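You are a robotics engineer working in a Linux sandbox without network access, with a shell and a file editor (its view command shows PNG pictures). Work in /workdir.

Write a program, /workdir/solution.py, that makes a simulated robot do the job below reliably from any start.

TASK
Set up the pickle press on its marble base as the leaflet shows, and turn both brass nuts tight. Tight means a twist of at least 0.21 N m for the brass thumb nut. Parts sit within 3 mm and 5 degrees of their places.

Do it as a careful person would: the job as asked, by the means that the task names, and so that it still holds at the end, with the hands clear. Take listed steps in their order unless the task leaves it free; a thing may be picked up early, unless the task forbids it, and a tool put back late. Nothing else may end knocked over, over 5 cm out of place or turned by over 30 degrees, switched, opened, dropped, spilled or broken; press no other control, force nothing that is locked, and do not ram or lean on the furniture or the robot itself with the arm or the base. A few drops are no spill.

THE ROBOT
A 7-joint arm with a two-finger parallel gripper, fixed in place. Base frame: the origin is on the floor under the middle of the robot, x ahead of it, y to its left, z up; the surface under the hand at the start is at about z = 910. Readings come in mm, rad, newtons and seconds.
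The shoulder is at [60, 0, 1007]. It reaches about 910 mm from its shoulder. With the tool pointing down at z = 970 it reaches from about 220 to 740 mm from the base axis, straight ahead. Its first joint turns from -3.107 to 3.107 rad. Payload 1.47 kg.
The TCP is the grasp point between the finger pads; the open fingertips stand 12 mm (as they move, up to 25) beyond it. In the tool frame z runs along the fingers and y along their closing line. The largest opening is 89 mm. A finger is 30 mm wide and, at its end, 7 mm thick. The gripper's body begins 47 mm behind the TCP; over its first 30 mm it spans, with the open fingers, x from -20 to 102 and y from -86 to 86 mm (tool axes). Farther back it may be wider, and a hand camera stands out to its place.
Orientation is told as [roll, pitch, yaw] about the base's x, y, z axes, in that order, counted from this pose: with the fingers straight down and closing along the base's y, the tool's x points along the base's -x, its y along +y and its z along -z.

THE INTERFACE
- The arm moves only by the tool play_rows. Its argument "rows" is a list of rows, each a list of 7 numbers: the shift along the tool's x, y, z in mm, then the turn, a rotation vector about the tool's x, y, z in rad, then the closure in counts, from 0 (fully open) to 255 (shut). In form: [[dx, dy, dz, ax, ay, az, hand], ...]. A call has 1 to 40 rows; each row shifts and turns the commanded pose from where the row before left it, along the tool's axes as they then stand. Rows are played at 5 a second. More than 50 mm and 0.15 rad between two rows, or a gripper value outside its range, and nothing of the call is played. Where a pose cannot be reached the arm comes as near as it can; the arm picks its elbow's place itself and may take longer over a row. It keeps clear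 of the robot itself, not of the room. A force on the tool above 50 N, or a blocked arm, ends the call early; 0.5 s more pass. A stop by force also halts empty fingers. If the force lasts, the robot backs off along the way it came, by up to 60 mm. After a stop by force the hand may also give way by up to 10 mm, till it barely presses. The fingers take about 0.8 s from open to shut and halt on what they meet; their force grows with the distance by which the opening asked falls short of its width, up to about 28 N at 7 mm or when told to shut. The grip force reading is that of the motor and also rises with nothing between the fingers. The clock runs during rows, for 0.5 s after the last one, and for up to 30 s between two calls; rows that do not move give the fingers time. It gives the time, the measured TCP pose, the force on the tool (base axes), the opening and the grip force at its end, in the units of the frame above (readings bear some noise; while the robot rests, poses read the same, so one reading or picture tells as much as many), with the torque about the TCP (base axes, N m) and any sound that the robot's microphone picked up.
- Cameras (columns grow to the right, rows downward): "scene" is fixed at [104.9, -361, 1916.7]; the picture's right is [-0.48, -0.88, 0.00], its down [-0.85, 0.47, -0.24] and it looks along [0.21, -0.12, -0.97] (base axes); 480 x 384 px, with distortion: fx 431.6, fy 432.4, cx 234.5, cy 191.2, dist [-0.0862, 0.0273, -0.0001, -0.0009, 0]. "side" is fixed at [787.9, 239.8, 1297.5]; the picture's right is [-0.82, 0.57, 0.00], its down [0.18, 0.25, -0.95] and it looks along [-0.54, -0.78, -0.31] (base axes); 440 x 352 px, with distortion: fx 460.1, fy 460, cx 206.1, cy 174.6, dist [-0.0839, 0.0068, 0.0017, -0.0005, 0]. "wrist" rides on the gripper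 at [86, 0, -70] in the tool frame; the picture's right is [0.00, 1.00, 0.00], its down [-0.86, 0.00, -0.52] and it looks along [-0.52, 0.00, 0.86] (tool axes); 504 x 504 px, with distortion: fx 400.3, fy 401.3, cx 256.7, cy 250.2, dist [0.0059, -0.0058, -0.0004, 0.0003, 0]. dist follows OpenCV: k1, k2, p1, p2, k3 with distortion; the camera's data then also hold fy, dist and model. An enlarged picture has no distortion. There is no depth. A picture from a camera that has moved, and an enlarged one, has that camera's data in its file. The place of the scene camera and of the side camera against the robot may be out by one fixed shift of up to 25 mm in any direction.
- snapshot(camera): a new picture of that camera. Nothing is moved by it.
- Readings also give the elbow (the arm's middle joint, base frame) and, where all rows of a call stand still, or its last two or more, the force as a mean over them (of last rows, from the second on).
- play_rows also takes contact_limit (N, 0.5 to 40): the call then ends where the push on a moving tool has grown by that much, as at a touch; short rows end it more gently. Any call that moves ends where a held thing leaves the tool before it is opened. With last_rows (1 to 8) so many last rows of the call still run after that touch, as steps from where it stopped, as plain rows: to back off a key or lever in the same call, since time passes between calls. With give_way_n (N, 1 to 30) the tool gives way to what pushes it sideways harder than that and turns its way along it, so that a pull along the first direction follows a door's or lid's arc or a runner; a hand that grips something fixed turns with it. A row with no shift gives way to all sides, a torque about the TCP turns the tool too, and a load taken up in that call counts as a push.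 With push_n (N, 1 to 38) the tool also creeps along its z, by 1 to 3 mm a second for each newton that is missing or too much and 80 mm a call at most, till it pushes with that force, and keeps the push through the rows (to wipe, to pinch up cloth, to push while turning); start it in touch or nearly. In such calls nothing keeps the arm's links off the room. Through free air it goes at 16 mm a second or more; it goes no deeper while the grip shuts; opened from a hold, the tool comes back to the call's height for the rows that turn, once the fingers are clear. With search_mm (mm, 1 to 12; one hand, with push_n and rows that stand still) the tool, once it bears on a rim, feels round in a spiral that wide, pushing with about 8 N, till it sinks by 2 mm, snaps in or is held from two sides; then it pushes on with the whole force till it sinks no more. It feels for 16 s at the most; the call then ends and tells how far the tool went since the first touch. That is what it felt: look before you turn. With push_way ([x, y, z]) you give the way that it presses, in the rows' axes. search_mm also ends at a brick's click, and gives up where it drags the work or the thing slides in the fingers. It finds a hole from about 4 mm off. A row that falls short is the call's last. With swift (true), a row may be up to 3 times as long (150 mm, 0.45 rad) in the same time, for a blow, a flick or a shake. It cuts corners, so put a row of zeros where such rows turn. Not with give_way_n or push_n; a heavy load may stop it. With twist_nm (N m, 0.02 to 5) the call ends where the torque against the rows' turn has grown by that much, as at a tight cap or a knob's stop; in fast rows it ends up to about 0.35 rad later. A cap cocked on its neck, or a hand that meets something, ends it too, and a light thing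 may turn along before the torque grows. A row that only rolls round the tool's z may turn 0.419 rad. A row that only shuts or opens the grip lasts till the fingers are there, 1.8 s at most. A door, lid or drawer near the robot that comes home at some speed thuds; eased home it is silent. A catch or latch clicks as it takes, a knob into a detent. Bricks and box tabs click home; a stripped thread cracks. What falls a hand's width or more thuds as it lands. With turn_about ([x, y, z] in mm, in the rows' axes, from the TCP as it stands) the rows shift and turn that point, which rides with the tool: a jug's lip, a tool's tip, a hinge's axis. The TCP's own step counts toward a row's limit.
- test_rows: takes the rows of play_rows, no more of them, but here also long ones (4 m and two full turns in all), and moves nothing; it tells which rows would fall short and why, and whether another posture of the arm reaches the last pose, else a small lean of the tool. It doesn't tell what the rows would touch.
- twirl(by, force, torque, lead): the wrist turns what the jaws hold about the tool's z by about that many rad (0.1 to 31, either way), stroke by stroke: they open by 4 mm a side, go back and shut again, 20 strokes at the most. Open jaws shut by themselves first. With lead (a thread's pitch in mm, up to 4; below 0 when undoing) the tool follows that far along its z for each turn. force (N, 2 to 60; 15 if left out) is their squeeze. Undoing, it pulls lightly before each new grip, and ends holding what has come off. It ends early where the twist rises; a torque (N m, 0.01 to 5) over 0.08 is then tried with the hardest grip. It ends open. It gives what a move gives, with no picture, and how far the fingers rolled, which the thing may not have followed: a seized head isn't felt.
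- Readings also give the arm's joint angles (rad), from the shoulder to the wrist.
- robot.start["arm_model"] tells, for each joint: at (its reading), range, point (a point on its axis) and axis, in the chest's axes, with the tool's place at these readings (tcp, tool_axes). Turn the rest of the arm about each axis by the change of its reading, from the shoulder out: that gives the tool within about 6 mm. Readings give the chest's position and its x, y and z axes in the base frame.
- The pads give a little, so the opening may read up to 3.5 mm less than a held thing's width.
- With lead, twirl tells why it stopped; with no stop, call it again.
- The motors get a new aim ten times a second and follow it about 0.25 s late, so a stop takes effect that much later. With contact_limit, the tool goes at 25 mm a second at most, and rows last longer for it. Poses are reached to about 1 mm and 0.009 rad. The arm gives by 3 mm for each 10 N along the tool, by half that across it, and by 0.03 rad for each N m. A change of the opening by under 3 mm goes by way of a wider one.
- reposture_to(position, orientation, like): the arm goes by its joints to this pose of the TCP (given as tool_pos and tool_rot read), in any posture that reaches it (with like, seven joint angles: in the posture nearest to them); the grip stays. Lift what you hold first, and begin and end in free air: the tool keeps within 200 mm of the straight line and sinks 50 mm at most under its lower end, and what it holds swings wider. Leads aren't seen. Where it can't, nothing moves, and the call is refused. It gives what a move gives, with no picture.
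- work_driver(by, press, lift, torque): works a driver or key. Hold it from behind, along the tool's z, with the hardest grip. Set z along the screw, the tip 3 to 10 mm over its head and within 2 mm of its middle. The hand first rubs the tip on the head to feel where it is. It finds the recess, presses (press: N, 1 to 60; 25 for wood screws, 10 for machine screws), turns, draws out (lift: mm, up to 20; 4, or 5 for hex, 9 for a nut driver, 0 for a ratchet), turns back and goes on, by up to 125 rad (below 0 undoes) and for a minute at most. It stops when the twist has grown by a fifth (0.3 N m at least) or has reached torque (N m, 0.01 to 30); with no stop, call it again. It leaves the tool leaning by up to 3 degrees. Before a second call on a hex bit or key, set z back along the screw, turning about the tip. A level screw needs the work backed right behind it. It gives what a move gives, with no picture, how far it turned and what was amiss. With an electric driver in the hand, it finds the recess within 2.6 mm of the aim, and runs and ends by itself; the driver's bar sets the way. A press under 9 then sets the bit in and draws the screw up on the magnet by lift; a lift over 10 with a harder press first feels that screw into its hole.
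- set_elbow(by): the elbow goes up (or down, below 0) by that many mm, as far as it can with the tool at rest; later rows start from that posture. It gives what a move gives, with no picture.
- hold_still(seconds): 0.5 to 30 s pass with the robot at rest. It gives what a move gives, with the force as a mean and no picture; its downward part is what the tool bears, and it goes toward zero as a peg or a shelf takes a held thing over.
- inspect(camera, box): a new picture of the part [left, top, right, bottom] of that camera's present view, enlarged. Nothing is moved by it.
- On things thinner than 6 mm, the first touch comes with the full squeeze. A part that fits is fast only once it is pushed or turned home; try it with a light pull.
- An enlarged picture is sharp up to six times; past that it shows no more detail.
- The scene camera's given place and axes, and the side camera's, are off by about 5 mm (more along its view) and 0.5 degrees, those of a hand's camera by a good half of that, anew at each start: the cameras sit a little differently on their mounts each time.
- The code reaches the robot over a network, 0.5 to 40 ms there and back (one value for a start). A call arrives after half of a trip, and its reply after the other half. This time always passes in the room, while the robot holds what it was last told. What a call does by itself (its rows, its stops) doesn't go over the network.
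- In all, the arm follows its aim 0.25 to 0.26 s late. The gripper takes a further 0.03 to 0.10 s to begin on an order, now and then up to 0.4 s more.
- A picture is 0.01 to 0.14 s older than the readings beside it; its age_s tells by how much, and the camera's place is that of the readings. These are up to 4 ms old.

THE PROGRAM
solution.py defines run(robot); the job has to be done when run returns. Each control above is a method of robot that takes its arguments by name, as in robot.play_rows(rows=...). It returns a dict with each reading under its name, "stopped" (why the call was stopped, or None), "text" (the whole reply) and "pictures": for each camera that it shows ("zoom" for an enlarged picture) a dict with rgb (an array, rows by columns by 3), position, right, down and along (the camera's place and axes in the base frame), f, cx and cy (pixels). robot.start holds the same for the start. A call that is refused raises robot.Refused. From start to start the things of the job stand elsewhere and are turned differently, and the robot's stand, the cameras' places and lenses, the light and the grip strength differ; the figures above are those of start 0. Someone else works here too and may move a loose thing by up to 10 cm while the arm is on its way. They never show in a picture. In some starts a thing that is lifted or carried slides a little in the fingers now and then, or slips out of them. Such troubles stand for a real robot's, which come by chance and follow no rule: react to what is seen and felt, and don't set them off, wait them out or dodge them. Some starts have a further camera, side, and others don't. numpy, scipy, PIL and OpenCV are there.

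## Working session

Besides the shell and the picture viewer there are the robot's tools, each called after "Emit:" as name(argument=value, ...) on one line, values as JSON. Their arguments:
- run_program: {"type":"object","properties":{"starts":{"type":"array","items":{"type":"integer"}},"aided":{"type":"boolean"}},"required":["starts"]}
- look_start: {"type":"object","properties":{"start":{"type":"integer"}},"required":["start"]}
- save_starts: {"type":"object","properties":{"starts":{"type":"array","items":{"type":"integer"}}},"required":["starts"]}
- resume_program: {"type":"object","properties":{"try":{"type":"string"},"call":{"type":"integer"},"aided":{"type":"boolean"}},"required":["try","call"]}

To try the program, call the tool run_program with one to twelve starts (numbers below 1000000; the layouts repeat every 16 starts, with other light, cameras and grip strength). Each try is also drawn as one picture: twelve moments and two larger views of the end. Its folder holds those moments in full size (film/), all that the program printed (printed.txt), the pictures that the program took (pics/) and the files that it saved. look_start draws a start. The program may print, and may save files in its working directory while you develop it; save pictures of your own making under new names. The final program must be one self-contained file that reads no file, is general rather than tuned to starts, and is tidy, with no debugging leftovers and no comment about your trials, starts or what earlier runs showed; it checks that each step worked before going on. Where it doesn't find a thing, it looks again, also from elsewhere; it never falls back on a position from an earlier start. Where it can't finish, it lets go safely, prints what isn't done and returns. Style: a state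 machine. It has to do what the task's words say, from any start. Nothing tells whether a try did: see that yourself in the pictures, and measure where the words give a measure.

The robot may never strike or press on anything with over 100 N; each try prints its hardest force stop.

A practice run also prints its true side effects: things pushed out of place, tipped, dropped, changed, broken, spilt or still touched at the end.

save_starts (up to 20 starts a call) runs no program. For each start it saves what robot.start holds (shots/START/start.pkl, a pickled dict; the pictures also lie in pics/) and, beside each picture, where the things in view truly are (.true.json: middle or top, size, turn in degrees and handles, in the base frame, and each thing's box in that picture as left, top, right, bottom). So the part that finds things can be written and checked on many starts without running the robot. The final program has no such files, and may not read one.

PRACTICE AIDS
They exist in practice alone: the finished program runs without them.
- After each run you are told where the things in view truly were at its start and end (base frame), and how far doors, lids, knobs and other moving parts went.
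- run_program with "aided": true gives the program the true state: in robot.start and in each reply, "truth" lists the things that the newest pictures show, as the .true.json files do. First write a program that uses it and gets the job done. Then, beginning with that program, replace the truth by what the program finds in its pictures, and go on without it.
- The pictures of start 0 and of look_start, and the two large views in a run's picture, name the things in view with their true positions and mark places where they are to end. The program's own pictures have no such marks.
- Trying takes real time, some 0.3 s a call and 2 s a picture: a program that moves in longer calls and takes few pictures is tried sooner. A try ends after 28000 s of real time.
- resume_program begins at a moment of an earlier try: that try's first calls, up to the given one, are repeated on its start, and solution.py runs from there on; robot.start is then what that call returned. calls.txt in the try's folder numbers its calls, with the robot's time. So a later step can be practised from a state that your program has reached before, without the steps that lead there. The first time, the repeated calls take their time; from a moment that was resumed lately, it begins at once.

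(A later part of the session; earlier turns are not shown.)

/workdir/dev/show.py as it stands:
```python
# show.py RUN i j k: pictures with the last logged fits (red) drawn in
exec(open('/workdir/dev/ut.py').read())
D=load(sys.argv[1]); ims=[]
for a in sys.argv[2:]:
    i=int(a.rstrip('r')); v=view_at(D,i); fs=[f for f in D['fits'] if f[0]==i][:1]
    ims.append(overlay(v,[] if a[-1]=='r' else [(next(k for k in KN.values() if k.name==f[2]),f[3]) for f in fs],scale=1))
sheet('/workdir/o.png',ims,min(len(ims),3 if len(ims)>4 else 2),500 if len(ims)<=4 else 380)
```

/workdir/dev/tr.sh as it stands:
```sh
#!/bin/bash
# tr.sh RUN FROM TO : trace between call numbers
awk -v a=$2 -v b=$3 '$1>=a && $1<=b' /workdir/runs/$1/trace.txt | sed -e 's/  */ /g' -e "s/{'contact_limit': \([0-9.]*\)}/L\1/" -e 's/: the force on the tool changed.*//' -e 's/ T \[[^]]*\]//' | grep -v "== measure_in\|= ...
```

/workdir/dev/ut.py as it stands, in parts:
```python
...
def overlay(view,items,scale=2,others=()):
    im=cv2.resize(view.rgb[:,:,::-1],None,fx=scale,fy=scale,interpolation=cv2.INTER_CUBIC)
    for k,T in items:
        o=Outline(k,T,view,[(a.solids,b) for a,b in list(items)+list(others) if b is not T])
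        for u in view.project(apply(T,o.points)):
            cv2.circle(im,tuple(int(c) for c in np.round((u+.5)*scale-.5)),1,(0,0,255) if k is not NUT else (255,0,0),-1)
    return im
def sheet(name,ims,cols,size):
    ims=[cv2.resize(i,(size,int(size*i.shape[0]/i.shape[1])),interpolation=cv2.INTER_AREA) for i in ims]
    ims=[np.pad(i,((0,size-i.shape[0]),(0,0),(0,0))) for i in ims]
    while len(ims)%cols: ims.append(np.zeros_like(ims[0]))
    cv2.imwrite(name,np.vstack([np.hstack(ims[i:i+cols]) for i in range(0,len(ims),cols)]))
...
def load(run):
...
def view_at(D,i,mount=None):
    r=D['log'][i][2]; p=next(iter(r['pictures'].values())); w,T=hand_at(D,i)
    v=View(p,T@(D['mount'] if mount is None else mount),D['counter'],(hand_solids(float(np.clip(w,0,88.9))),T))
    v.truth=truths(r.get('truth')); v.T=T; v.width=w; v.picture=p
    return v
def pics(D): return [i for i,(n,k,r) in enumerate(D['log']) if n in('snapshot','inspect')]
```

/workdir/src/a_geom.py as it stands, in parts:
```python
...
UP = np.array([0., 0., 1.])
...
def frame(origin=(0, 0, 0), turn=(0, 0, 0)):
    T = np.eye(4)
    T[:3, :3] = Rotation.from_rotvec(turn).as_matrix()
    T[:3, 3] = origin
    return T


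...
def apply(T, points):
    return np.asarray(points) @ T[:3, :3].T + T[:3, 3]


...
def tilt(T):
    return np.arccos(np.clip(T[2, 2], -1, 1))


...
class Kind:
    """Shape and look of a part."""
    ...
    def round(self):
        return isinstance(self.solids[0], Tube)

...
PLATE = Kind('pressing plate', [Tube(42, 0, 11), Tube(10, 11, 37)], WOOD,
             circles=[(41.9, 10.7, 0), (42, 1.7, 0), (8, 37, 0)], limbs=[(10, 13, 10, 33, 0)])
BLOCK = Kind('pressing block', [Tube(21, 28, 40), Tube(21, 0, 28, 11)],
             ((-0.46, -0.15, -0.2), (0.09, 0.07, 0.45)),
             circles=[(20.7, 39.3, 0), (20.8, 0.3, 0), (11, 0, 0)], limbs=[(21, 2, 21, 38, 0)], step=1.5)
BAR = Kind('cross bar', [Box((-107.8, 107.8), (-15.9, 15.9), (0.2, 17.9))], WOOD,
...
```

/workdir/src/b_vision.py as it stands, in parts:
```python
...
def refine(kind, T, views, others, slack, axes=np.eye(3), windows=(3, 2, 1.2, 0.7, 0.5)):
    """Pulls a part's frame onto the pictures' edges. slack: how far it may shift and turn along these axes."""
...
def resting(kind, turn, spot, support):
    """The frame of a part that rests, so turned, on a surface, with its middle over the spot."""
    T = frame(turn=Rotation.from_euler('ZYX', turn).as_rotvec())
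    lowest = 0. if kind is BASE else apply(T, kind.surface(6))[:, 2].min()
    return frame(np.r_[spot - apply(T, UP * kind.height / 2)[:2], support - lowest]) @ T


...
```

```bash
cd /workdir && n=$(grep -n "DROP pressing plate" runs/022_start42/trace.txt | cut -d: -f2 | awk '{print $1}'); dev/tr.sh 022_start42 $n $((n+50)) 170
```

```text
134 276.1 play_ 5 [311.9, -602.1, 971.5] [ 0 0 -135] F [0.4, -0.8, -0.7] w 20.2 
134 276.1 == carry pressing plate
134 276.1 ~~ DROP pressing plate row 10 of 16
135 279.6 play_ 12 [431.2, -473.0, 1061.9] [ 0 0 -135] F [0.3, 0.1, 0.3] w 30.7 
135 279.6 !! TROUBLE it slipped out of the fingers
135 279.6 == recover pressing plate
136 281.6 hold_ {'seconds': 1.5} [431.1, -473.1, 1061.8] [ 0 0 -135] F [0.15, -0.02, 0.13] w 30.7 
137 282.8 play_ 2 [431.1, -473.1, 1061.8] [ 0 0 -135] F [0.42, 0.07, -0.26] w 37.7 
138 284.9 play_ 8 [430.6, -472.5, 1122.9] [ 0 0 -135] F [0.1, -0.6, -0.2] w 37.7 
138 284.9 == locate pressing plate
139 286.5 play_ 2 [430.6, -472.5, 1122.9] [ 0 0 -135] F [-0.16, 0.24, -0.18] w 88.8 
140 288.1 play_ 5 [481.6, -424.8, 1116.5] [ 0 0 -135] F [0.0, 0.5, -0.2] w 88.8 
141 288.9 repos [480.0, -424.2, 1117.1] [ 0 0 -135] F [-0.1, -0.7, 0.1] w 88.8 
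143 290.8 play_ 6 [477.3, -432.7, 1116.3] [ 0 0 -165] F [0.3, -0.3, -0.5] w 88.8 
144 291.6 repos [477.3, -432.6, 1116.4] [ 0 0 -165] F [-0.6, 0.7, 0.3] w 88.8 
145 291.6 find e0.71 c0.83 pressing plate [ 408.3 -537.9 951.7] yaw 0.2 tilt 0.7 ERR [-1.7 -0.9 22.7] (yaw 161 tilt 178)
145 291.6 find e0.71 c0.81 pressing plate [ 408.5 -537.7 952. ] yaw 0.1 tilt 0.7 ERR [-1.5 -0.7 23. ] (yaw 161 tilt 178)
146 322.6 play_ 2 [476.9, -433.4, 1117.2] [ 0 0 -165] F [-0.08, -0.07, 0.13] w 88.8 
147 326.0 play_ 14 [303.3, -411.6, 1183.6] [ 0 0 -79] F [0.4, 0.2, -0.1] w 88.8 
148 326.8 repos [303.7, -410.7, 1182.3] [ 0 0 -79] F [-0.7, -0.7, 0.7] w 88.8 
150 328.2 play_ 4 [212.4, -473.5, 1197.0] [ 0 8 -91] F [-0.1, -0.7, -0.4] w 88.8 
151 329.0 repos [212.6, -473.4, 1196.9] [ 0 8 -91] F [0.6, 0.2, -0.1] w 88.8 
153 331.2 play_ 8 [272.7, -415.8, 1142.8] [ 0 -15 -123] F [-0.4, 0.0, -0.2] w 88.8 
154 332.0 repos [271.8, -415.2, 1141.6] [ 0 -15 -123] F [0.1, 0.4, 0.2] w 88.8 
156 333.6 play_ 5 [197.9, -320.5, 1143.5] [ 0 -15 -123] F [1.0, 0.3, 1.2] w 88.8 
157 334.3 repos [198.6, -319.9, 1142.3] [ 0 -15 -123] F [0.6, 0.0, 0.3] w 88.8 
159 339.3 play_ 22 [286.1, -296.9, 1148.6] [ 0 22 108] F [0.3, 0.6, -0.4] w 88.8 
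160 340.1 repos [286.2, -297.1, 1149.1] [ 0 22 108] F [0.3, 0.2, 0.0] w 88.8 
162 344.1 play_ 17 [317.0, -230.6, 1141.4] [ 0 -15 17] F [-0.2, 0.3, -0.1] w 88.8 
163 344.9 repos [317.1, -230.7, 1141.5] [ 0 -15 18] F [0.8, -0.4, 0.0] w 88.8 
165 346.4 play_ 5 [390.3, -326.1, 1141.0] [ 0 -15 18] F [-0.7, 0.9, 0.0] w 88.8 
166 347.2 repos [389.4, -325.5, 1142.2] [ 0 -15 18] F [0.0, 0.3, -0.8] w 88.8 
168 349.4 play_ 8 [470.3, -287.7, 1195.2] [ 0 8 -16] F [0.5, 0.8, -1.4] w 88.8 
169 350.2 repos [470.8, -286.8, 1197.0] [ 0 8 -16] F [0.7, 0.0, 0.7] w 88.8 
171 351.6 play_ 4 [392.5, -343.5, 1181.9] [ 0 0 -26] F [0.2, 1.0, 0.2] w 88.8 
172 352.4 repos [392.9, -343.4, 1182.0] [ 0 0 -26] F [-0.4, -0.8, 0.5] w 88.8 
173 352.4 find e0.69 c0.80 pressing plate [ 409.7 -536.1 954.6] yaw 0.3 tilt 1.1 ERR [-0.3 0.9 25.6] (yaw 161 tilt 178)
173 352.4 find e0.68 c0.80 pressing plate [ 409.7 -536.1 954.6] yaw -0.0 tilt 1.0 ERR [-0.3 0.9 25.6] (yaw 161 tilt 178)
173 352.4 == approach pressing plate
174 383.9 play_ 2 [392.9, -343.4, 1182.0] [ 0 0 -26] F [0.04, -0.18, -0.05] w 37.6 
175 392.6 play_ 40 [408.0, -536.8, 1015.3] [ 0 0 -75] F [0.2, 0.0, 0.4] w 37.6 
176 393.4 repos [407.9, -536.7, 1015.4] [ 0 0 -75] F [0.1, 0.3, -0.2] w 37.6 
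177 393.4 follow e0.68 c0.81 pressing plate [ 409.4 -536.2 954.4] yaw 0.1 tilt 1.9 ERR [-0.6 0.8 25.4] (yaw 161 tilt 178)
178 393.4 find e0.64 c0.80 pressing plate [ 409.5 -536.8 935.5] yaw -180.0 tilt 179.9 ERR [-0.5 0.2 6.5] (yaw 161 tilt 178)
178 393.4 == take pressing plate
179 425.8 play_ 2 [408.7, -535.0, 1010.5] [ 1 -1 -75] F [0.0, 0.6, -0.2] w 37.6 
180 426.6 repos [408.7, -535.1, 1010.4] [ 1 -1 -75] F [-0.9, 0.4, 0.6] w 37.6 
181 429.1 play_ 10 L3.0 [408.0, -536.0, 973.2] [ 1 -1 -75] F [-0.1, 0.4, 0.7] w 37.6 
182 429.1 follow e0.60 c0.66 pressing plate [ 408.9 -536. 954.4] yaw 0.0 tilt 2.6 ERR [-1.1 1. 25.4] (yaw 161 tilt 178)
182 429.1 !! TROUBLE it is not between the fingers
182 429.1 == recover pressing plate
183 431.2 play_ 2 [408.1, -535.9, 973.3] [ 1 -1 -75] F [0.24, 0.2, -0.1] w 37.6 
184 433.3 play_ 8 [408.5, -535.8, 1033.1] [ 1 -1 -75] F [0.8, -0.3, -0.2] w 37.6 
184 433.3 == locate pressing plate
```

View /workdir/runs/022_start42/film.png

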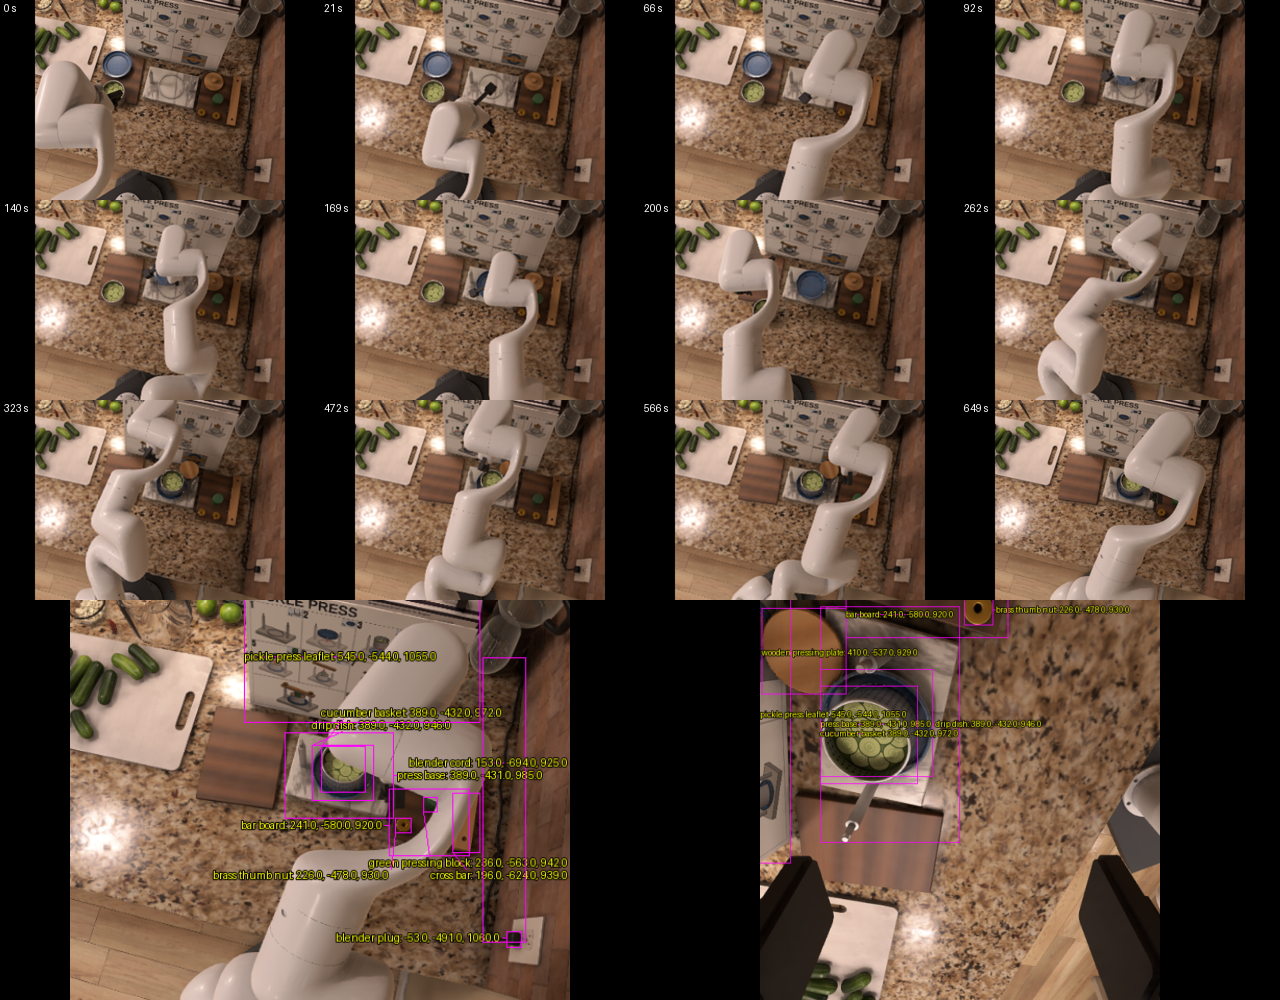

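```bash
cd /workdir && grep -h "DROP\| find " runs/022_start4[245]/trace.txt | sed -e 's/  */ /g' | grep -A1 DROP | grep -v '^--' | cut -c1-170;  n=$(grep -n "DROP pressing plate" runs/022_start44/trace.txt | cut -d: -f2 | awk '{print $1}'); dev/tr.sh 022_start44 $n $((n+95)) 150 | grep -v " play_\| repos"
```

```text
 42 82.1 ~~ DROP drip dish row 12 of 21
 53 100.1 find e0.73 c0.86 drip dish [ 447.2 -451.1 947.4] yaw -0.7 tilt 1.1 ERR [-1.8 -2.1 -1.6] (yaw 83 tilt 5)
 90 185.8 ~~ DROP cucumber basket row 4 of 15
101 200.6 find e0.83 c0.74 cucumber basket [ 392.8 -212.7 949.3] yaw 156.5 tilt 8.5 ERR [0.8 0.3 0.3] (yaw 29 tilt 8)
134 276.1 ~~ DROP pressing plate row 10 of 16
145 291.6 find e0.71 c0.83 pressing plate [ 408.3 -537.9 951.7] yaw 0.2 tilt 0.7 ERR [-1.7 -0.9 22.7] (yaw 161 tilt 178)
 41 81.7 ~~ DROP drip dish row 7 of 21
 52 98.7 find e0.92 c0.91 drip dish [573. 143.2 935.5] yaw -0.2 tilt 2.0 ERR [ 0. 0.2 -0.5] (yaw -72 tilt 2)
 85 165.9 ~~ DROP cucumber basket row 2 of 14
 96 180.3 find e0.84 c0.75 cucumber basket [445.3 135. 954.7] yaw 2.9 tilt 0.0 ERR [ 0.3 -0. -0.3] (yaw -85 tilt 0)
129 256.4 ~~ DROP pressing plate row 6 of 15
140 272.5 find e0.88 c0.81 pressing plate [ 613.7 -125.7 948.6] yaw 26.1 tilt 21.7 ERR [-0.3 0.3 -0.4] (yaw -91 tilt 22)
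173 335.2 ~~ DROP pressing block row 6 of 15
184 350.1 find e0.92 c0.56 pressing block [ 494.6 -207.9 941.9] yaw 1.0 tilt 0.1 ERR [-0.4 0.1 -0.1] (yaw 116 tilt 180)
 42 83.2 ~~ DROP drip dish row 4 of 16
 53 98.3 find e0.91 c0.84 drip dish [ 499.6 -406.4 933.6] yaw 0.0 tilt 0.4 ERR [ 0.6 -0.4 -0.4] (yaw -137 tilt 0)
 87 166.5 ~~ DROP cucumber basket row 3 of 13
 98 181.0 find e0.85 c0.78 cucumber basket [ 312. -395.6 954.9] yaw -138.2 tilt 12.9 ERR [ 0. 0.4 -0.1] (yaw 34 tilt 13)
136 263.3 ~~ DROP pressing plate row 8 of 14
147 279.2 find e0.86 c0.76 pressing plate [ 174.1 -583.4 957.4] yaw -156.8 tilt 27.6 ERR [ 0.1 -0.4 0.4] (yaw -151 tilt 27)
180 337.3 ~~ DROP pressing block row 8 of 14
191 352.6 find e0.86 c0.61 pressing block [ 158.8 -569. 939.3] yaw -148.9 tilt 44.9 ERR [-0.2 -0. 0.3] (yaw -112 tilt 44)
242 447.1 ~~ DROP cross bar row 8 of 14
253 462.6 find e0.86 c0.76 cross bar [ 128.6 -502.5 926.6] yaw 112.2 tilt 2.4 ERR [ 0.6 -0.5 0.6] (yaw 112 tilt 7)
129 256.4 == carry pressing plate
129 256.4 ~~ DROP pressing plate row 6 of 15
130 258.9 !! TROUBLE it slipped out of the fingers
130 258.9 == recover pressing plate
131 261.0 hold_ {'seconds': 1.5} [597.1, -94.2, 1064.4] [ 0 8 -135] F [-0.02, 0.06, 0.03] w 29.5 
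133 264.2 == locate pressing plate
140 272.5 find e0.88 c0.81 pressing plate [ 613.7 -125.7 948.6] yaw 26.1 tilt 21.7 ERR [-0.3 0.3 -0.4] (yaw -91 tilt 22)
140 272.5 == approach pressing plate
144 292.3 follow e0.92 c0.74 pressing plate [ 613.8 -125.9 948.9] yaw 0.0 tilt 21.6 ERR [-0.2 0.1 -0.1] (yaw -91 tilt 22)
144 292.3 == take pressing plate
148 297.0 follow e0.88 c0.68 pressing plate [ 613.6 -126.1 949.2] yaw 0.2 tilt 21.6 ERR [-0.4 -0.1 0.2] (yaw -91 tilt 22)
150 300.5 == carry pressing plate
152 304.7 == set_down pressing plate
153 304.7 follow e0.83 c0.53 pressing plate [ 530.1 -30.3 1043. ] yaw 0.0 tilt 0.3 ERR [ 0.1 -0.3 -0. ] (yaw -91 tilt 0)
153 304.7 in hand [ 9.7 -0.2 40.4] [-0.375 0.001 -0.927]
154 304.7 refine e0.80 c0.66 marble base [529.3 -29.9 984.8] yaw 89.9 tilt 0.0 ERR [-0.7 0.1 -0.2] (yaw -90 tilt 0)
159 313.7 follow e0.77 c0.41 pressing plate [ 530.7 -29.4 1001.6] yaw -0.0 tilt 0.3 ERR [-0.3 -0.4 -0.4] (yaw -91 tilt 0)
159 313.7 in hand [ 9.5 -0.2 40.4] [-0.376 0.001 -0.927]
159 313.7 == let_go pressing plate
161 319.0 == check_placed pressing plate
162 319.0 follow e0.83 c0.63 pressing plate [ 530.6 -29.6 1001.4] yaw -0.1 tilt 0.3 ERR [-0.4 -0.6 0.4] (yaw -91 tilt 0)
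163 319.0 refine e0.84 c0.67 marble base [529.7 -29.9 984.8] yaw 89.9 tilt 0.0 ERR [-0.3 0.1 -0.2] (yaw -90 tilt 0)
163 319.0 == approach pressing block
167 327.2 follow e0.88 c0.14 pressing block [ 510.6 -209.2 941.7] yaw -0.1 tilt 0.4 ERR [-0.4 0.8 -0.3] (yaw -90 tilt 0)
167 327.2 == take pressing block
171 331.8 follow e0.89 c0.11 pressing block [ 511.2 -209.6 941.9] yaw -0.1 tilt 0.4 ERR [ 0.2 0.4 -0.1] (yaw -90 tilt 0)
173 335.2 == carry pressing block
173 335.2 ~~ DROP pressing block row 6 of 15
174 337.6 !! TROUBLE it slipped out of the fingers
174 337.6 == recover pressing block
175 339.6 hold_ {'seconds': 1.5} [476.4, -124.9, 1069.7] [ 0 0 90] F [0.1, -0.04, -0.08] w 51.3 
177 342.9 == locate pressing block
184 350.1 find e0.92 c0.56 pressing block [ 494.6 -207.9 941.9] yaw 1.0 tilt 0.1 ERR [-0.4 0.1 -0.1] (yaw 116 tilt 180)
184 350.1 == approach pressing block
188 362.8 follow e0.92 c0.35 pressing block [ 494.4 -207.9 942.3] yaw 0.0 tilt 0.1 ERR [-0.6 0.1 0.3] (yaw 116 tilt 180)
188 362.8 == take pressing block
192 367.5 follow e0.90 c0.33 pressing block [ 494.6 -207.9 942.6] yaw 0.0 tilt 0.1 ERR [-0.4 0.1 0.6] (yaw 116 tilt 180)
194 371.1 == carry pressing block
196 375.5 == set_down pressing block
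197 375.5 follow e0.91 c0.31 pressing block [ 530.1 -30. 1060.1] yaw -29.9 tilt 1.2 ERR [0.1 0. 0.1] (yaw 86 tilt 180)
197 375.5 in hand [ 0.4 -0.1 31.7] [-0.02 0. -1. ]
198 375.5 refine e0.74 c0.47 marble base [529.8 -30.1 984.7] yaw 90.0 tilt 0.0 ERR [-0.2 -0.1 -0.3] (yaw -90 tilt 0)
204 383.0 follow e0.90 c0.30 pressing block [ 530.4 -29.9 1040.7] yaw -29.9 tilt 0.2 ERR [0.4 0.1 0.7] (yaw 86 tilt 179)
204 383.0 in hand [ 0.4 -0.1 31.7] [-0.021 0. -1. ]
210 388.0 follow e0.90 c0.30 pressing block [ 530.1 -30. 1040.7] yaw -29.9 tilt 0.2 ERR [0.1 0. 0.7] (yaw 86 tilt 179)
210 388.0 in hand [ 0.4 -0.1 31.7] [-0.022 0. -1. ]
216 392.9 follow e0.89 c0.30 pressing block [ 530.6 -29.7 1040.6] yaw -29.9 tilt 0.2 ERR [-0.4 0.3 0.6] (yaw 86 tilt 179)
216 392.9 in hand [ 0.4 -0.1 31.7] [-0.022 0. -1. ]
222 397.9 follow e0.90 c0.30 pressing block [ 529.9 -29.5 1040.6] yaw -29.9 tilt 0.2 ERR [-0.1 0.5 0.6] (yaw 86 tilt 179)
222 397.9 in hand [ 0.4 -0.1 31.7] [-0.022 0.001 -1. ]
```

```bash
cd /workdir && python3 - <<'E'
exec(open('/workdir/dev/ut.py').read())
D=load('022_start44'); print([i for i in pics(D) if 160<i<206])
D=load('022_start45'); print([i for i in pics(D) if 180<i<262])
E
python3 dev/show.py 022_start44 167r 181r 188r 192r
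```

```text
[162, 163, 167, 171, 181, 184, 188, 192, 197, 198, 204]
[188, 191, 195, 199, 204, 205, 210, 213, 214, 218, 222, 232, 236, 240, 250, 253, 259]
```

View /workdir/o.png

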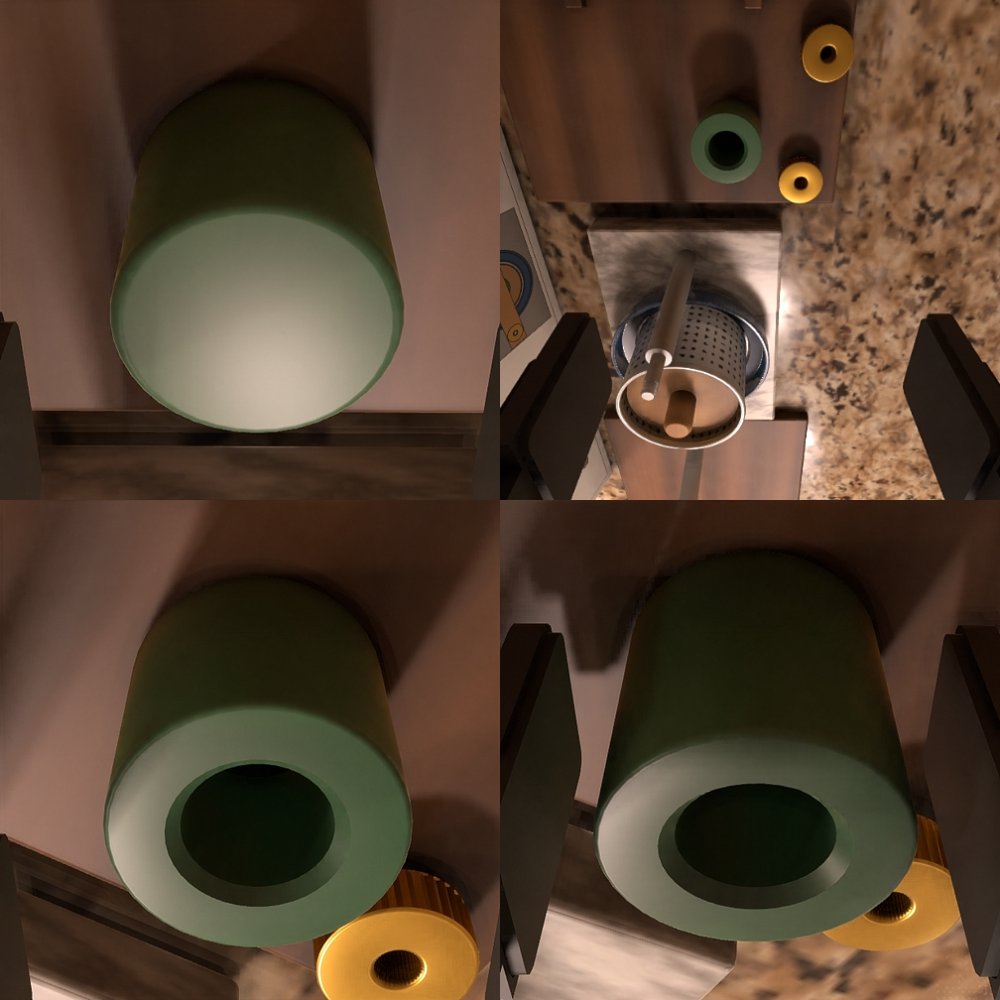

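```bash
cd /workdir && cat > /tmp/d6.py <<'E'
exec(open('/workdir/dev/ut.py').read())
D=load('022_start44')
for c in ([(11,0,0)],[(12.4,0,0),(10.5,2,0)],[(12.6,0,0),(10.6,2,0)],[(12.8,0,0),(10.8,2,0)],[(13,0,0),(11,2,0)],[(12.6,0,0),(10.6,3,0)],[(12.6,0,0),(10.6,1.3,0)]):
    K=Kind('n',BLOCK.solids,BLOCK.colour,circles=[(20.7, 39.3, 0), (20.8, 0.3, 0)]+c,limbs=BLOCK.limbs, step=1.5)
    out=[]
    for i in (181,184,188,192):
        v=view_at(D,i); t=[t for k,T,t in v.truth if k is BLOCK][0]
        T=resting(K,[0,np.pi,0],np.array(t['centre'][:2]),t['foot_top_z'][0])
        f=refine(K,T,[v],[],[3,3,.02,.001,.001,.01]); out.append(f.edges)
    print(c,np.round(out,2))
E
python3 /tmp/d6.py; python3 dev/show.py 022_start45 250 253 188 191
```

```text
[(11, 0, 0)] [0.81 0.88 0.8  0.78]
[(12.4, 0, 0), (10.5, 2, 0)] [0.88 0.91 0.92 0.91]
[(12.6, 0, 0), (10.6, 2, 0)] [0.88 0.91 0.93 0.92]
[(12.8, 0, 0), (10.8, 2, 0)] [0.88 0.9  0.91 0.91]
[(13, 0, 0), (11, 2, 0)] [0.84 0.88 0.83 0.85]
[(12.6, 0, 0), (10.6, 3, 0)] [0.88 0.91 0.88 0.87]
[(12.6, 0, 0), (10.6, 1.3, 0)] [0.88 0.91 0.9  0.87]
```

View /workdir/o.png

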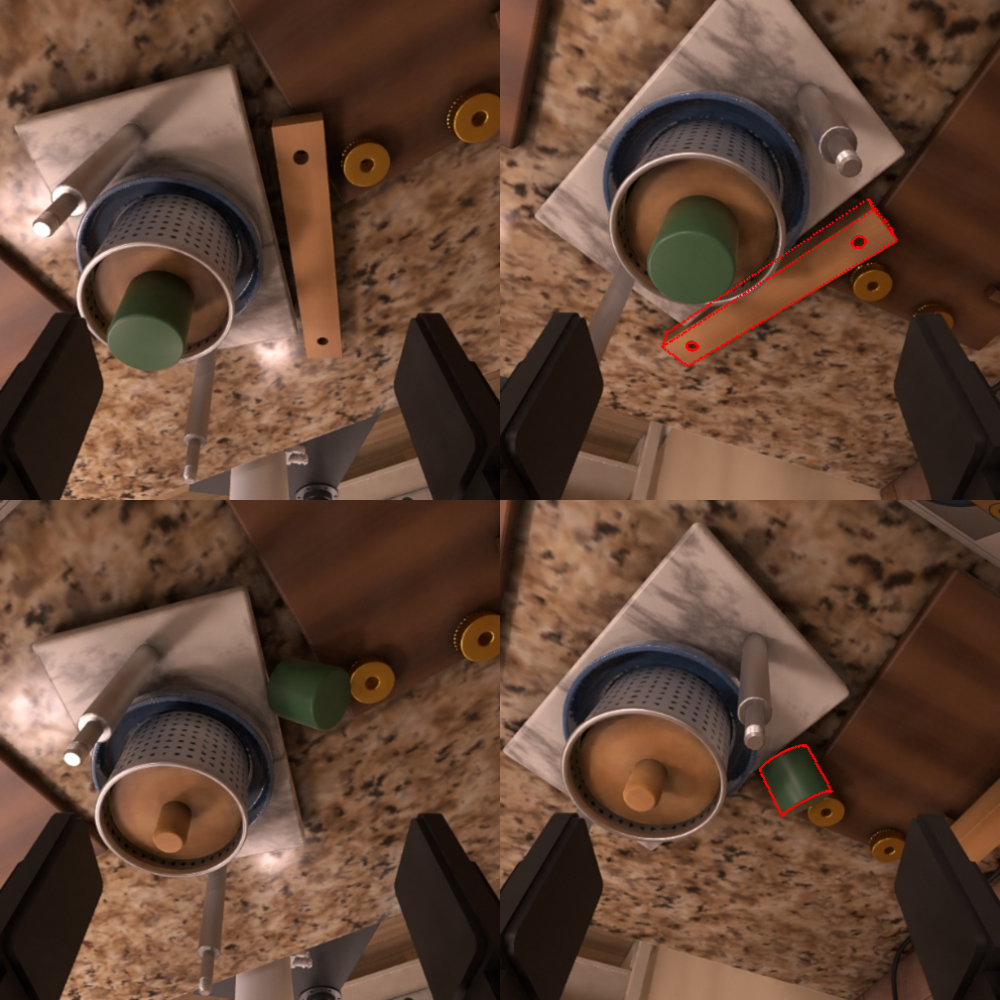

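```bash
cd /workdir && dev/tr.sh 022_start45 191 262 170 | grep -v " repos" | cut -c1-150 | head -90
```

```text
191 352.6 find e0.86 c0.61 pressing block [ 158.8 -569. 939.3] yaw -148.9 tilt 44.9 ERR [-0.2 -0. 0.3] (yaw -112 tilt 44)
191 352.6 == approach pressing block
192 366.7 play_ 2 [260.5, -566.5, 1117.0] [ 0 0 162] F [0.01, -0.06, -0.1] w 57.5 
193 369.7 play_ 12 [130.2, -573.7, 1005.2] [ 9 22 -150] F [-0.1, 0.7, 0.1] w 57.5 
195 370.4 follow e0.86 c0.78 pressing block [ 158.9 -569. 939.3] yaw -6.1 tilt 44.9 ERR [-0.1 -0. 0.3] (yaw -112 tilt 44)
195 370.4 == take pressing block
196 372.8 play_ 2 [133.5, -572.4, 997.6] [ 9 22 -149] F [-0.7, 0.0, 0.9] w 57.5 
198 376.5 play_ 12 L3.0 [152.1, -569.9, 954.0] [ 9 22 -149] F [0.0, -0.8, 0.3] w 57.5 
199 376.5 follow e0.86 c0.44 pressing block [ 158.8 -569. 939.5] yaw -5.6 tilt 43.1 ERR [-0.2 0. 0.5] (yaw -112 tilt 44)
200 379.3 play_ 3 [152.0, -570.0, 954.5] [ 9 22 -149] F [0.09, -0.14, -0.02] w 41.0 
201 380.9 play_ 5 [151.9, -568.9, 965.6] [ 9 22 -149] F [0.1, 0.2, -0.3] w 41.0 
201 380.9 == carry pressing block
202 384.3 play_ 13 [237.4, -490.4, 1074.6] [ 0 -22 -154] F [0.2, -0.2, 0.1] w 41.0 
203 385.1 == set_down pressing block
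204 385.1 follow e0.85 c0.45 pressing block [ 232.5 -493.1 1059. ] yaw -4.1 tilt 1.1 ERR [ 0.5 -0.1 1. ] (yaw -126 tilt 1)
204 385.1 in hand [ 7.7 0.2 35.2] [-0.355 0.002 -0.935]
205 385.1 refine e0.79 c0.74 marble base [ 232.2 -493.6 984.8] yaw -64.4 tilt 0.0 ERR [ 0.2 0.4 -0.2] (yaw 116 tilt 0)
206 388.0 play_ 1 L3.0 [236.3, -490.8, 1074.3] [ 0 -21 -155] F [1.1, 0.3, 0.1] w 41.0 
207 389.3 play_ 4 L3.0 [237.3, -491.1, 1058.6] [ 0 -21 -154] F [0.0, 0.3, 0.2] w 41.0 
209 394.1 play_ 17 L3.0 [236.9, -491.1, 1030.4] [ 0 -21 -154] F [-0.1, 0.3, 0.2] w 41.0 stopped in row 17
210 394.1 follow e0.84 c0.47 pressing block [ 232.3 -493.7 1014.8] yaw -4.3 tilt 0.0 ERR [0.3 0.3 0.8] (yaw -127 tilt 0)
210 394.1 in hand [ 7.8 0.3 35.2] [-0.355 0.002 -0.935]
210 394.1 == let_go pressing block
211 397.0 play_ 2 [236.9, -491.1, 1030.3] [ 0 -21 -154] F [0.0, -0.11, 0.08] w 51.7 
212 399.1 play_ 8 [245.0, -485.6, 1087.8] [ 0 -21 -154] F [0.3, 0.2, 0.3] w 51.7 
212 399.1 == check_placed pressing block
213 399.1 follow e0.88 c0.83 pressing block [ 232.1 -493.7 1014.5] yaw -4.3 tilt 0.0 ERR [0.1 0.3 0.5] (yaw -126 tilt 0)
214 399.1 refine e0.84 c0.72 marble base [ 231.9 -493.5 984.8] yaw -64.4 tilt 0.0 ERR [-0.1 0.5 -0.2] (yaw 116 tilt 0)
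214 399.1 == approach cross bar
215 402.3 play_ 2 [245.2, -485.7, 1089.0] [ 0 -21 -154] F [0.09, -0.1, -0.07] w 48.1 
216 409.9 play_ 34 [63.1, -703.2, 1001.0] [ 0 -22 -45] F [-0.7, 0.4, 0.1] w 48.1 
218 410.6 follow e0.95 c0.93 cross bar [ 89.6 -729.9 939. ] yaw -45.0 tilt 0.5 ERR [-0.4 0.1 0. ] (yaw -45 tilt 0)
218 410.6 == take cross bar
219 412.0 play_ 2 [65.6, -705.3, 993.1] [ 0 -22 -45] F [-0.3, -0.3, 0.5] w 48.1 
221 415.3 play_ 10 L3.0 [76.5, -715.6, 960.6] [ 0 -22 -45] F [-0.6, -0.4, -0.2] w 48.1 
222 415.3 follow e0.94 c0.90 cross bar [ 89.9 -730.1 939. ] yaw -45.0 tilt 0.4 ERR [-0.1 -0.1 -0. ] (yaw -45 tilt 0)
223 417.2 play_ 3 [75.9, -715.4, 960.5] [ 0 -22 -45] F [0.05, -0.02, 0.27] w 32.2 
224 418.8 play_ 5 [74.8, -715.8, 971.3] [ 0 -22 -45] F [0.6, 0.3, -0.5] w 32.2 
224 418.8 == carry cross bar
225 423.8 play_ 20 [47.1, -519.3, 981.2] [ 0 -22 75] F [-0.6, 0.5, -1.9] w 32.2 
226 424.5 == put_aside cross bar
227 425.9 play_ 4 L3.0 [48.3, -520.1, 965.8] [ 0 -22 75] F [0.7, 0.4, -0.4] w 32.2 
229 430.2 play_ 15 L3.0 [48.3, -518.6, 940.5] [ 0 -22 75] F [0.5, 0.0, -1.0] w 32.2 stopped in row 15
229 430.2 == let_go cross bar
230 431.4 play_ 2 [47.6, -517.4, 940.3] [ 0 -22 75] F [0.18, 0.05, 0.04] w 42.6 
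231 433.6 play_ 8 [45.0, -528.9, 998.1] [ 0 -22 75] F [0.4, 0.3, 0.2] w 42.6 
232 433.6 follow e0.95 c0.65 cross bar [ 53.2 -498.9 918.9] yaw 75.2 tilt 0.0 ERR [ 0.2 0.1 -0.1] (yaw 75 tilt 0)
232 433.6 == approach cross bar
233 436.5 play_ 2 [44.6, -528.7, 998.2] [ 0 -22 75] F [-0.23, 0.08, -0.28] w 48.4 
234 438.3 play_ 6 [50.5, -510.0, 980.2] [ 0 0 75] F [0.8, -0.6, 0.1] w 48.4 
236 439.1 follow e0.95 c0.78 cross bar [ 53.5 -498.6 919.1] yaw 75.3 tilt 0.0 ERR [0.5 0.4 0.1] (yaw 75 tilt 0)
236 439.1 == take cross bar
237 440.4 play_ 2 [50.4, -510.0, 974.3] [ 0 0 75] F [-0.1, -0.3, 0.3] w 48.4 
239 443.7 play_ 10 L3.0 [50.3, -509.9, 935.4] [ 0 0 75] F [-1.2, -0.6, -0.7] w 48.4 
240 443.7 follow e0.94 c0.71 cross bar [ 53.3 -498.6 919.1] yaw 75.3 tilt 0.0 ERR [0.3 0.4 0.1] (yaw 75 tilt 0)
241 445.6 play_ 3 [50.4, -510.0, 935.8] [ 0 0 75] F [0.19, -0.08, 0.33] w 32.0 
242 447.1 play_ 5 [50.2, -509.9, 948.6] [ 0 0 75] F [-0.1, -0.2, 0.1] w 32.0 
242 447.1 == carry cross bar
242 447.1 ~~ DROP cross bar row 8 of 14
243 449.9 play_ 10 [176.3, -504.9, 1091.6] [ 0 0 102] F [-0.5, 0.1, -0.2] w 42.3 
243 449.9 !! TROUBLE it slipped out of the fingers
243 449.9 == recover cross bar
244 451.9 hold_ {'seconds': 1.5} [176.2, -505.0, 1092.7] [ 0 0 102] F [0.09, -0.09, 0.05] w 42.1 
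245 453.0 play_ 2 [176.2, -505.0, 1092.7] [ 0 0 102] F [-0.06, -0.01, -0.27] w 48.5 
246 455.2 play_ 8 [175.5, -506.2, 1151.7] [ 0 0 102] F [0.5, 0.5, -0.2] w 48.5 
246 455.2 == locate cross bar
247 456.7 play_ 2 [175.6, -506.2, 1151.8] [ 0 0 102] F [-0.08, -0.15, 0.21] w 88.2 
248 458.4 play_ 5 [191.3, -572.1, 1117.8] [ 0 0 102] F [0.2, -1.1, -0.8] w 88.2 
251 461.9 play_ 10 [242.6, -526.4, 1116.6] [ 0 0 162] F [0.5, 0.0, -0.1] w 88.2 
253 462.6 find e0.86 c0.76 cross bar [ 128.6 -502.5 926.6] yaw 112.2 tilt 2.4 ERR [ 0.6 -0.5 0.6] (yaw 112 tilt 7)
253 462.6 == approach cross bar
253 462.6 == drag cross bar
253 462.6 !! TROUBLE the hand finds no way to take it
253 462.6 == recover cross bar
254 471.6 play_ 2 [242.5, -526.5, 1116.5] [ 0 0 162] F [-0.08, -0.21, -0.09] w 88.2 
255 473.8 play_ 8 [241.2, -526.9, 1177.2] [ 0 0 162] F [-0.1, -1.0, 0.0] w 88.2 
255 473.8 == locate cross bar
256 474.7 play_ 2 [241.1, -526.9, 1177.1] [ 0 0 162] F [0.0, 0.1, -0.24] w 88.2 
257 476.6 play_ 6 [194.0, -525.1, 1115.9] [ 0 0 162] F [-0.2, -0.2, 0.3] w 88.2 
260 480.0 play_ 10 [143.2, -570.0, 1117.2] [ 0 0 102] F [-0.5, 0.0, 0.2] w 88.2 
262 480.8 find e0.95 c0.75 cross bar [ 127.9 -502.9 926.3] yaw 112.2 tilt 7.2 ERR [-0.1 -0.9 0.3] (yaw 112 tilt 7)
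262 480.8 == approach cross bar
262 480.8 == drag cross bar
262 480.8 !! TROUBLE the hand finds no way to take it
262 480.8 == recover cross bar
```

```bash
cd /workdir && sed -i 's/(20.8, 0.3, 0), (11, 0, 0)\]/(20.8, 0.3, 0), (12.6, 0, 0), (10.6, 2, 0)]/' src/a_geom.py && cat > /tmp/d7.py <<'E'
exec(open('/workdir/dev/ut.py').read())
D=load('022_start42'); ims=[]
for i in (142,145,177,182):
    v=view_at(D,i); t=[t for k,T,t in v.truth if k is PLATE][0]
    T=frame(t['centre'],[0,np.pi,0])@frame(-UP*18.5)
    f=refine(PLATE,T,[v],[(k.solids,T) for k,T,_ in v.truth if k is not PLATE],[1,1,.3,.03,.03,.01]); print(f.edges,f.size,apply(f.T,UP*18.5)-t['centre'],np.degrees(tilt(f.T)))
    ims.append(overlay(v,[(PLATE,f.T)] if i in(145,182) else [],scale=1))
sheet('/workdir/o.png',ims,2,500)
E
python3 /tmp/d7.py
```

```text
0.847276245443427 97 [-0.56  0.05 -0.  ] 179.11994635341307
0.8529337747664187 108 [-0.62  0.45 -0.01] 179.22743696285173
0.865102171999367 74 [0.08 0.48 0.06] 178.80116842297124
0.6111045430563191 24 [-0.31  0.66  0.02] 179.16823472197228
```

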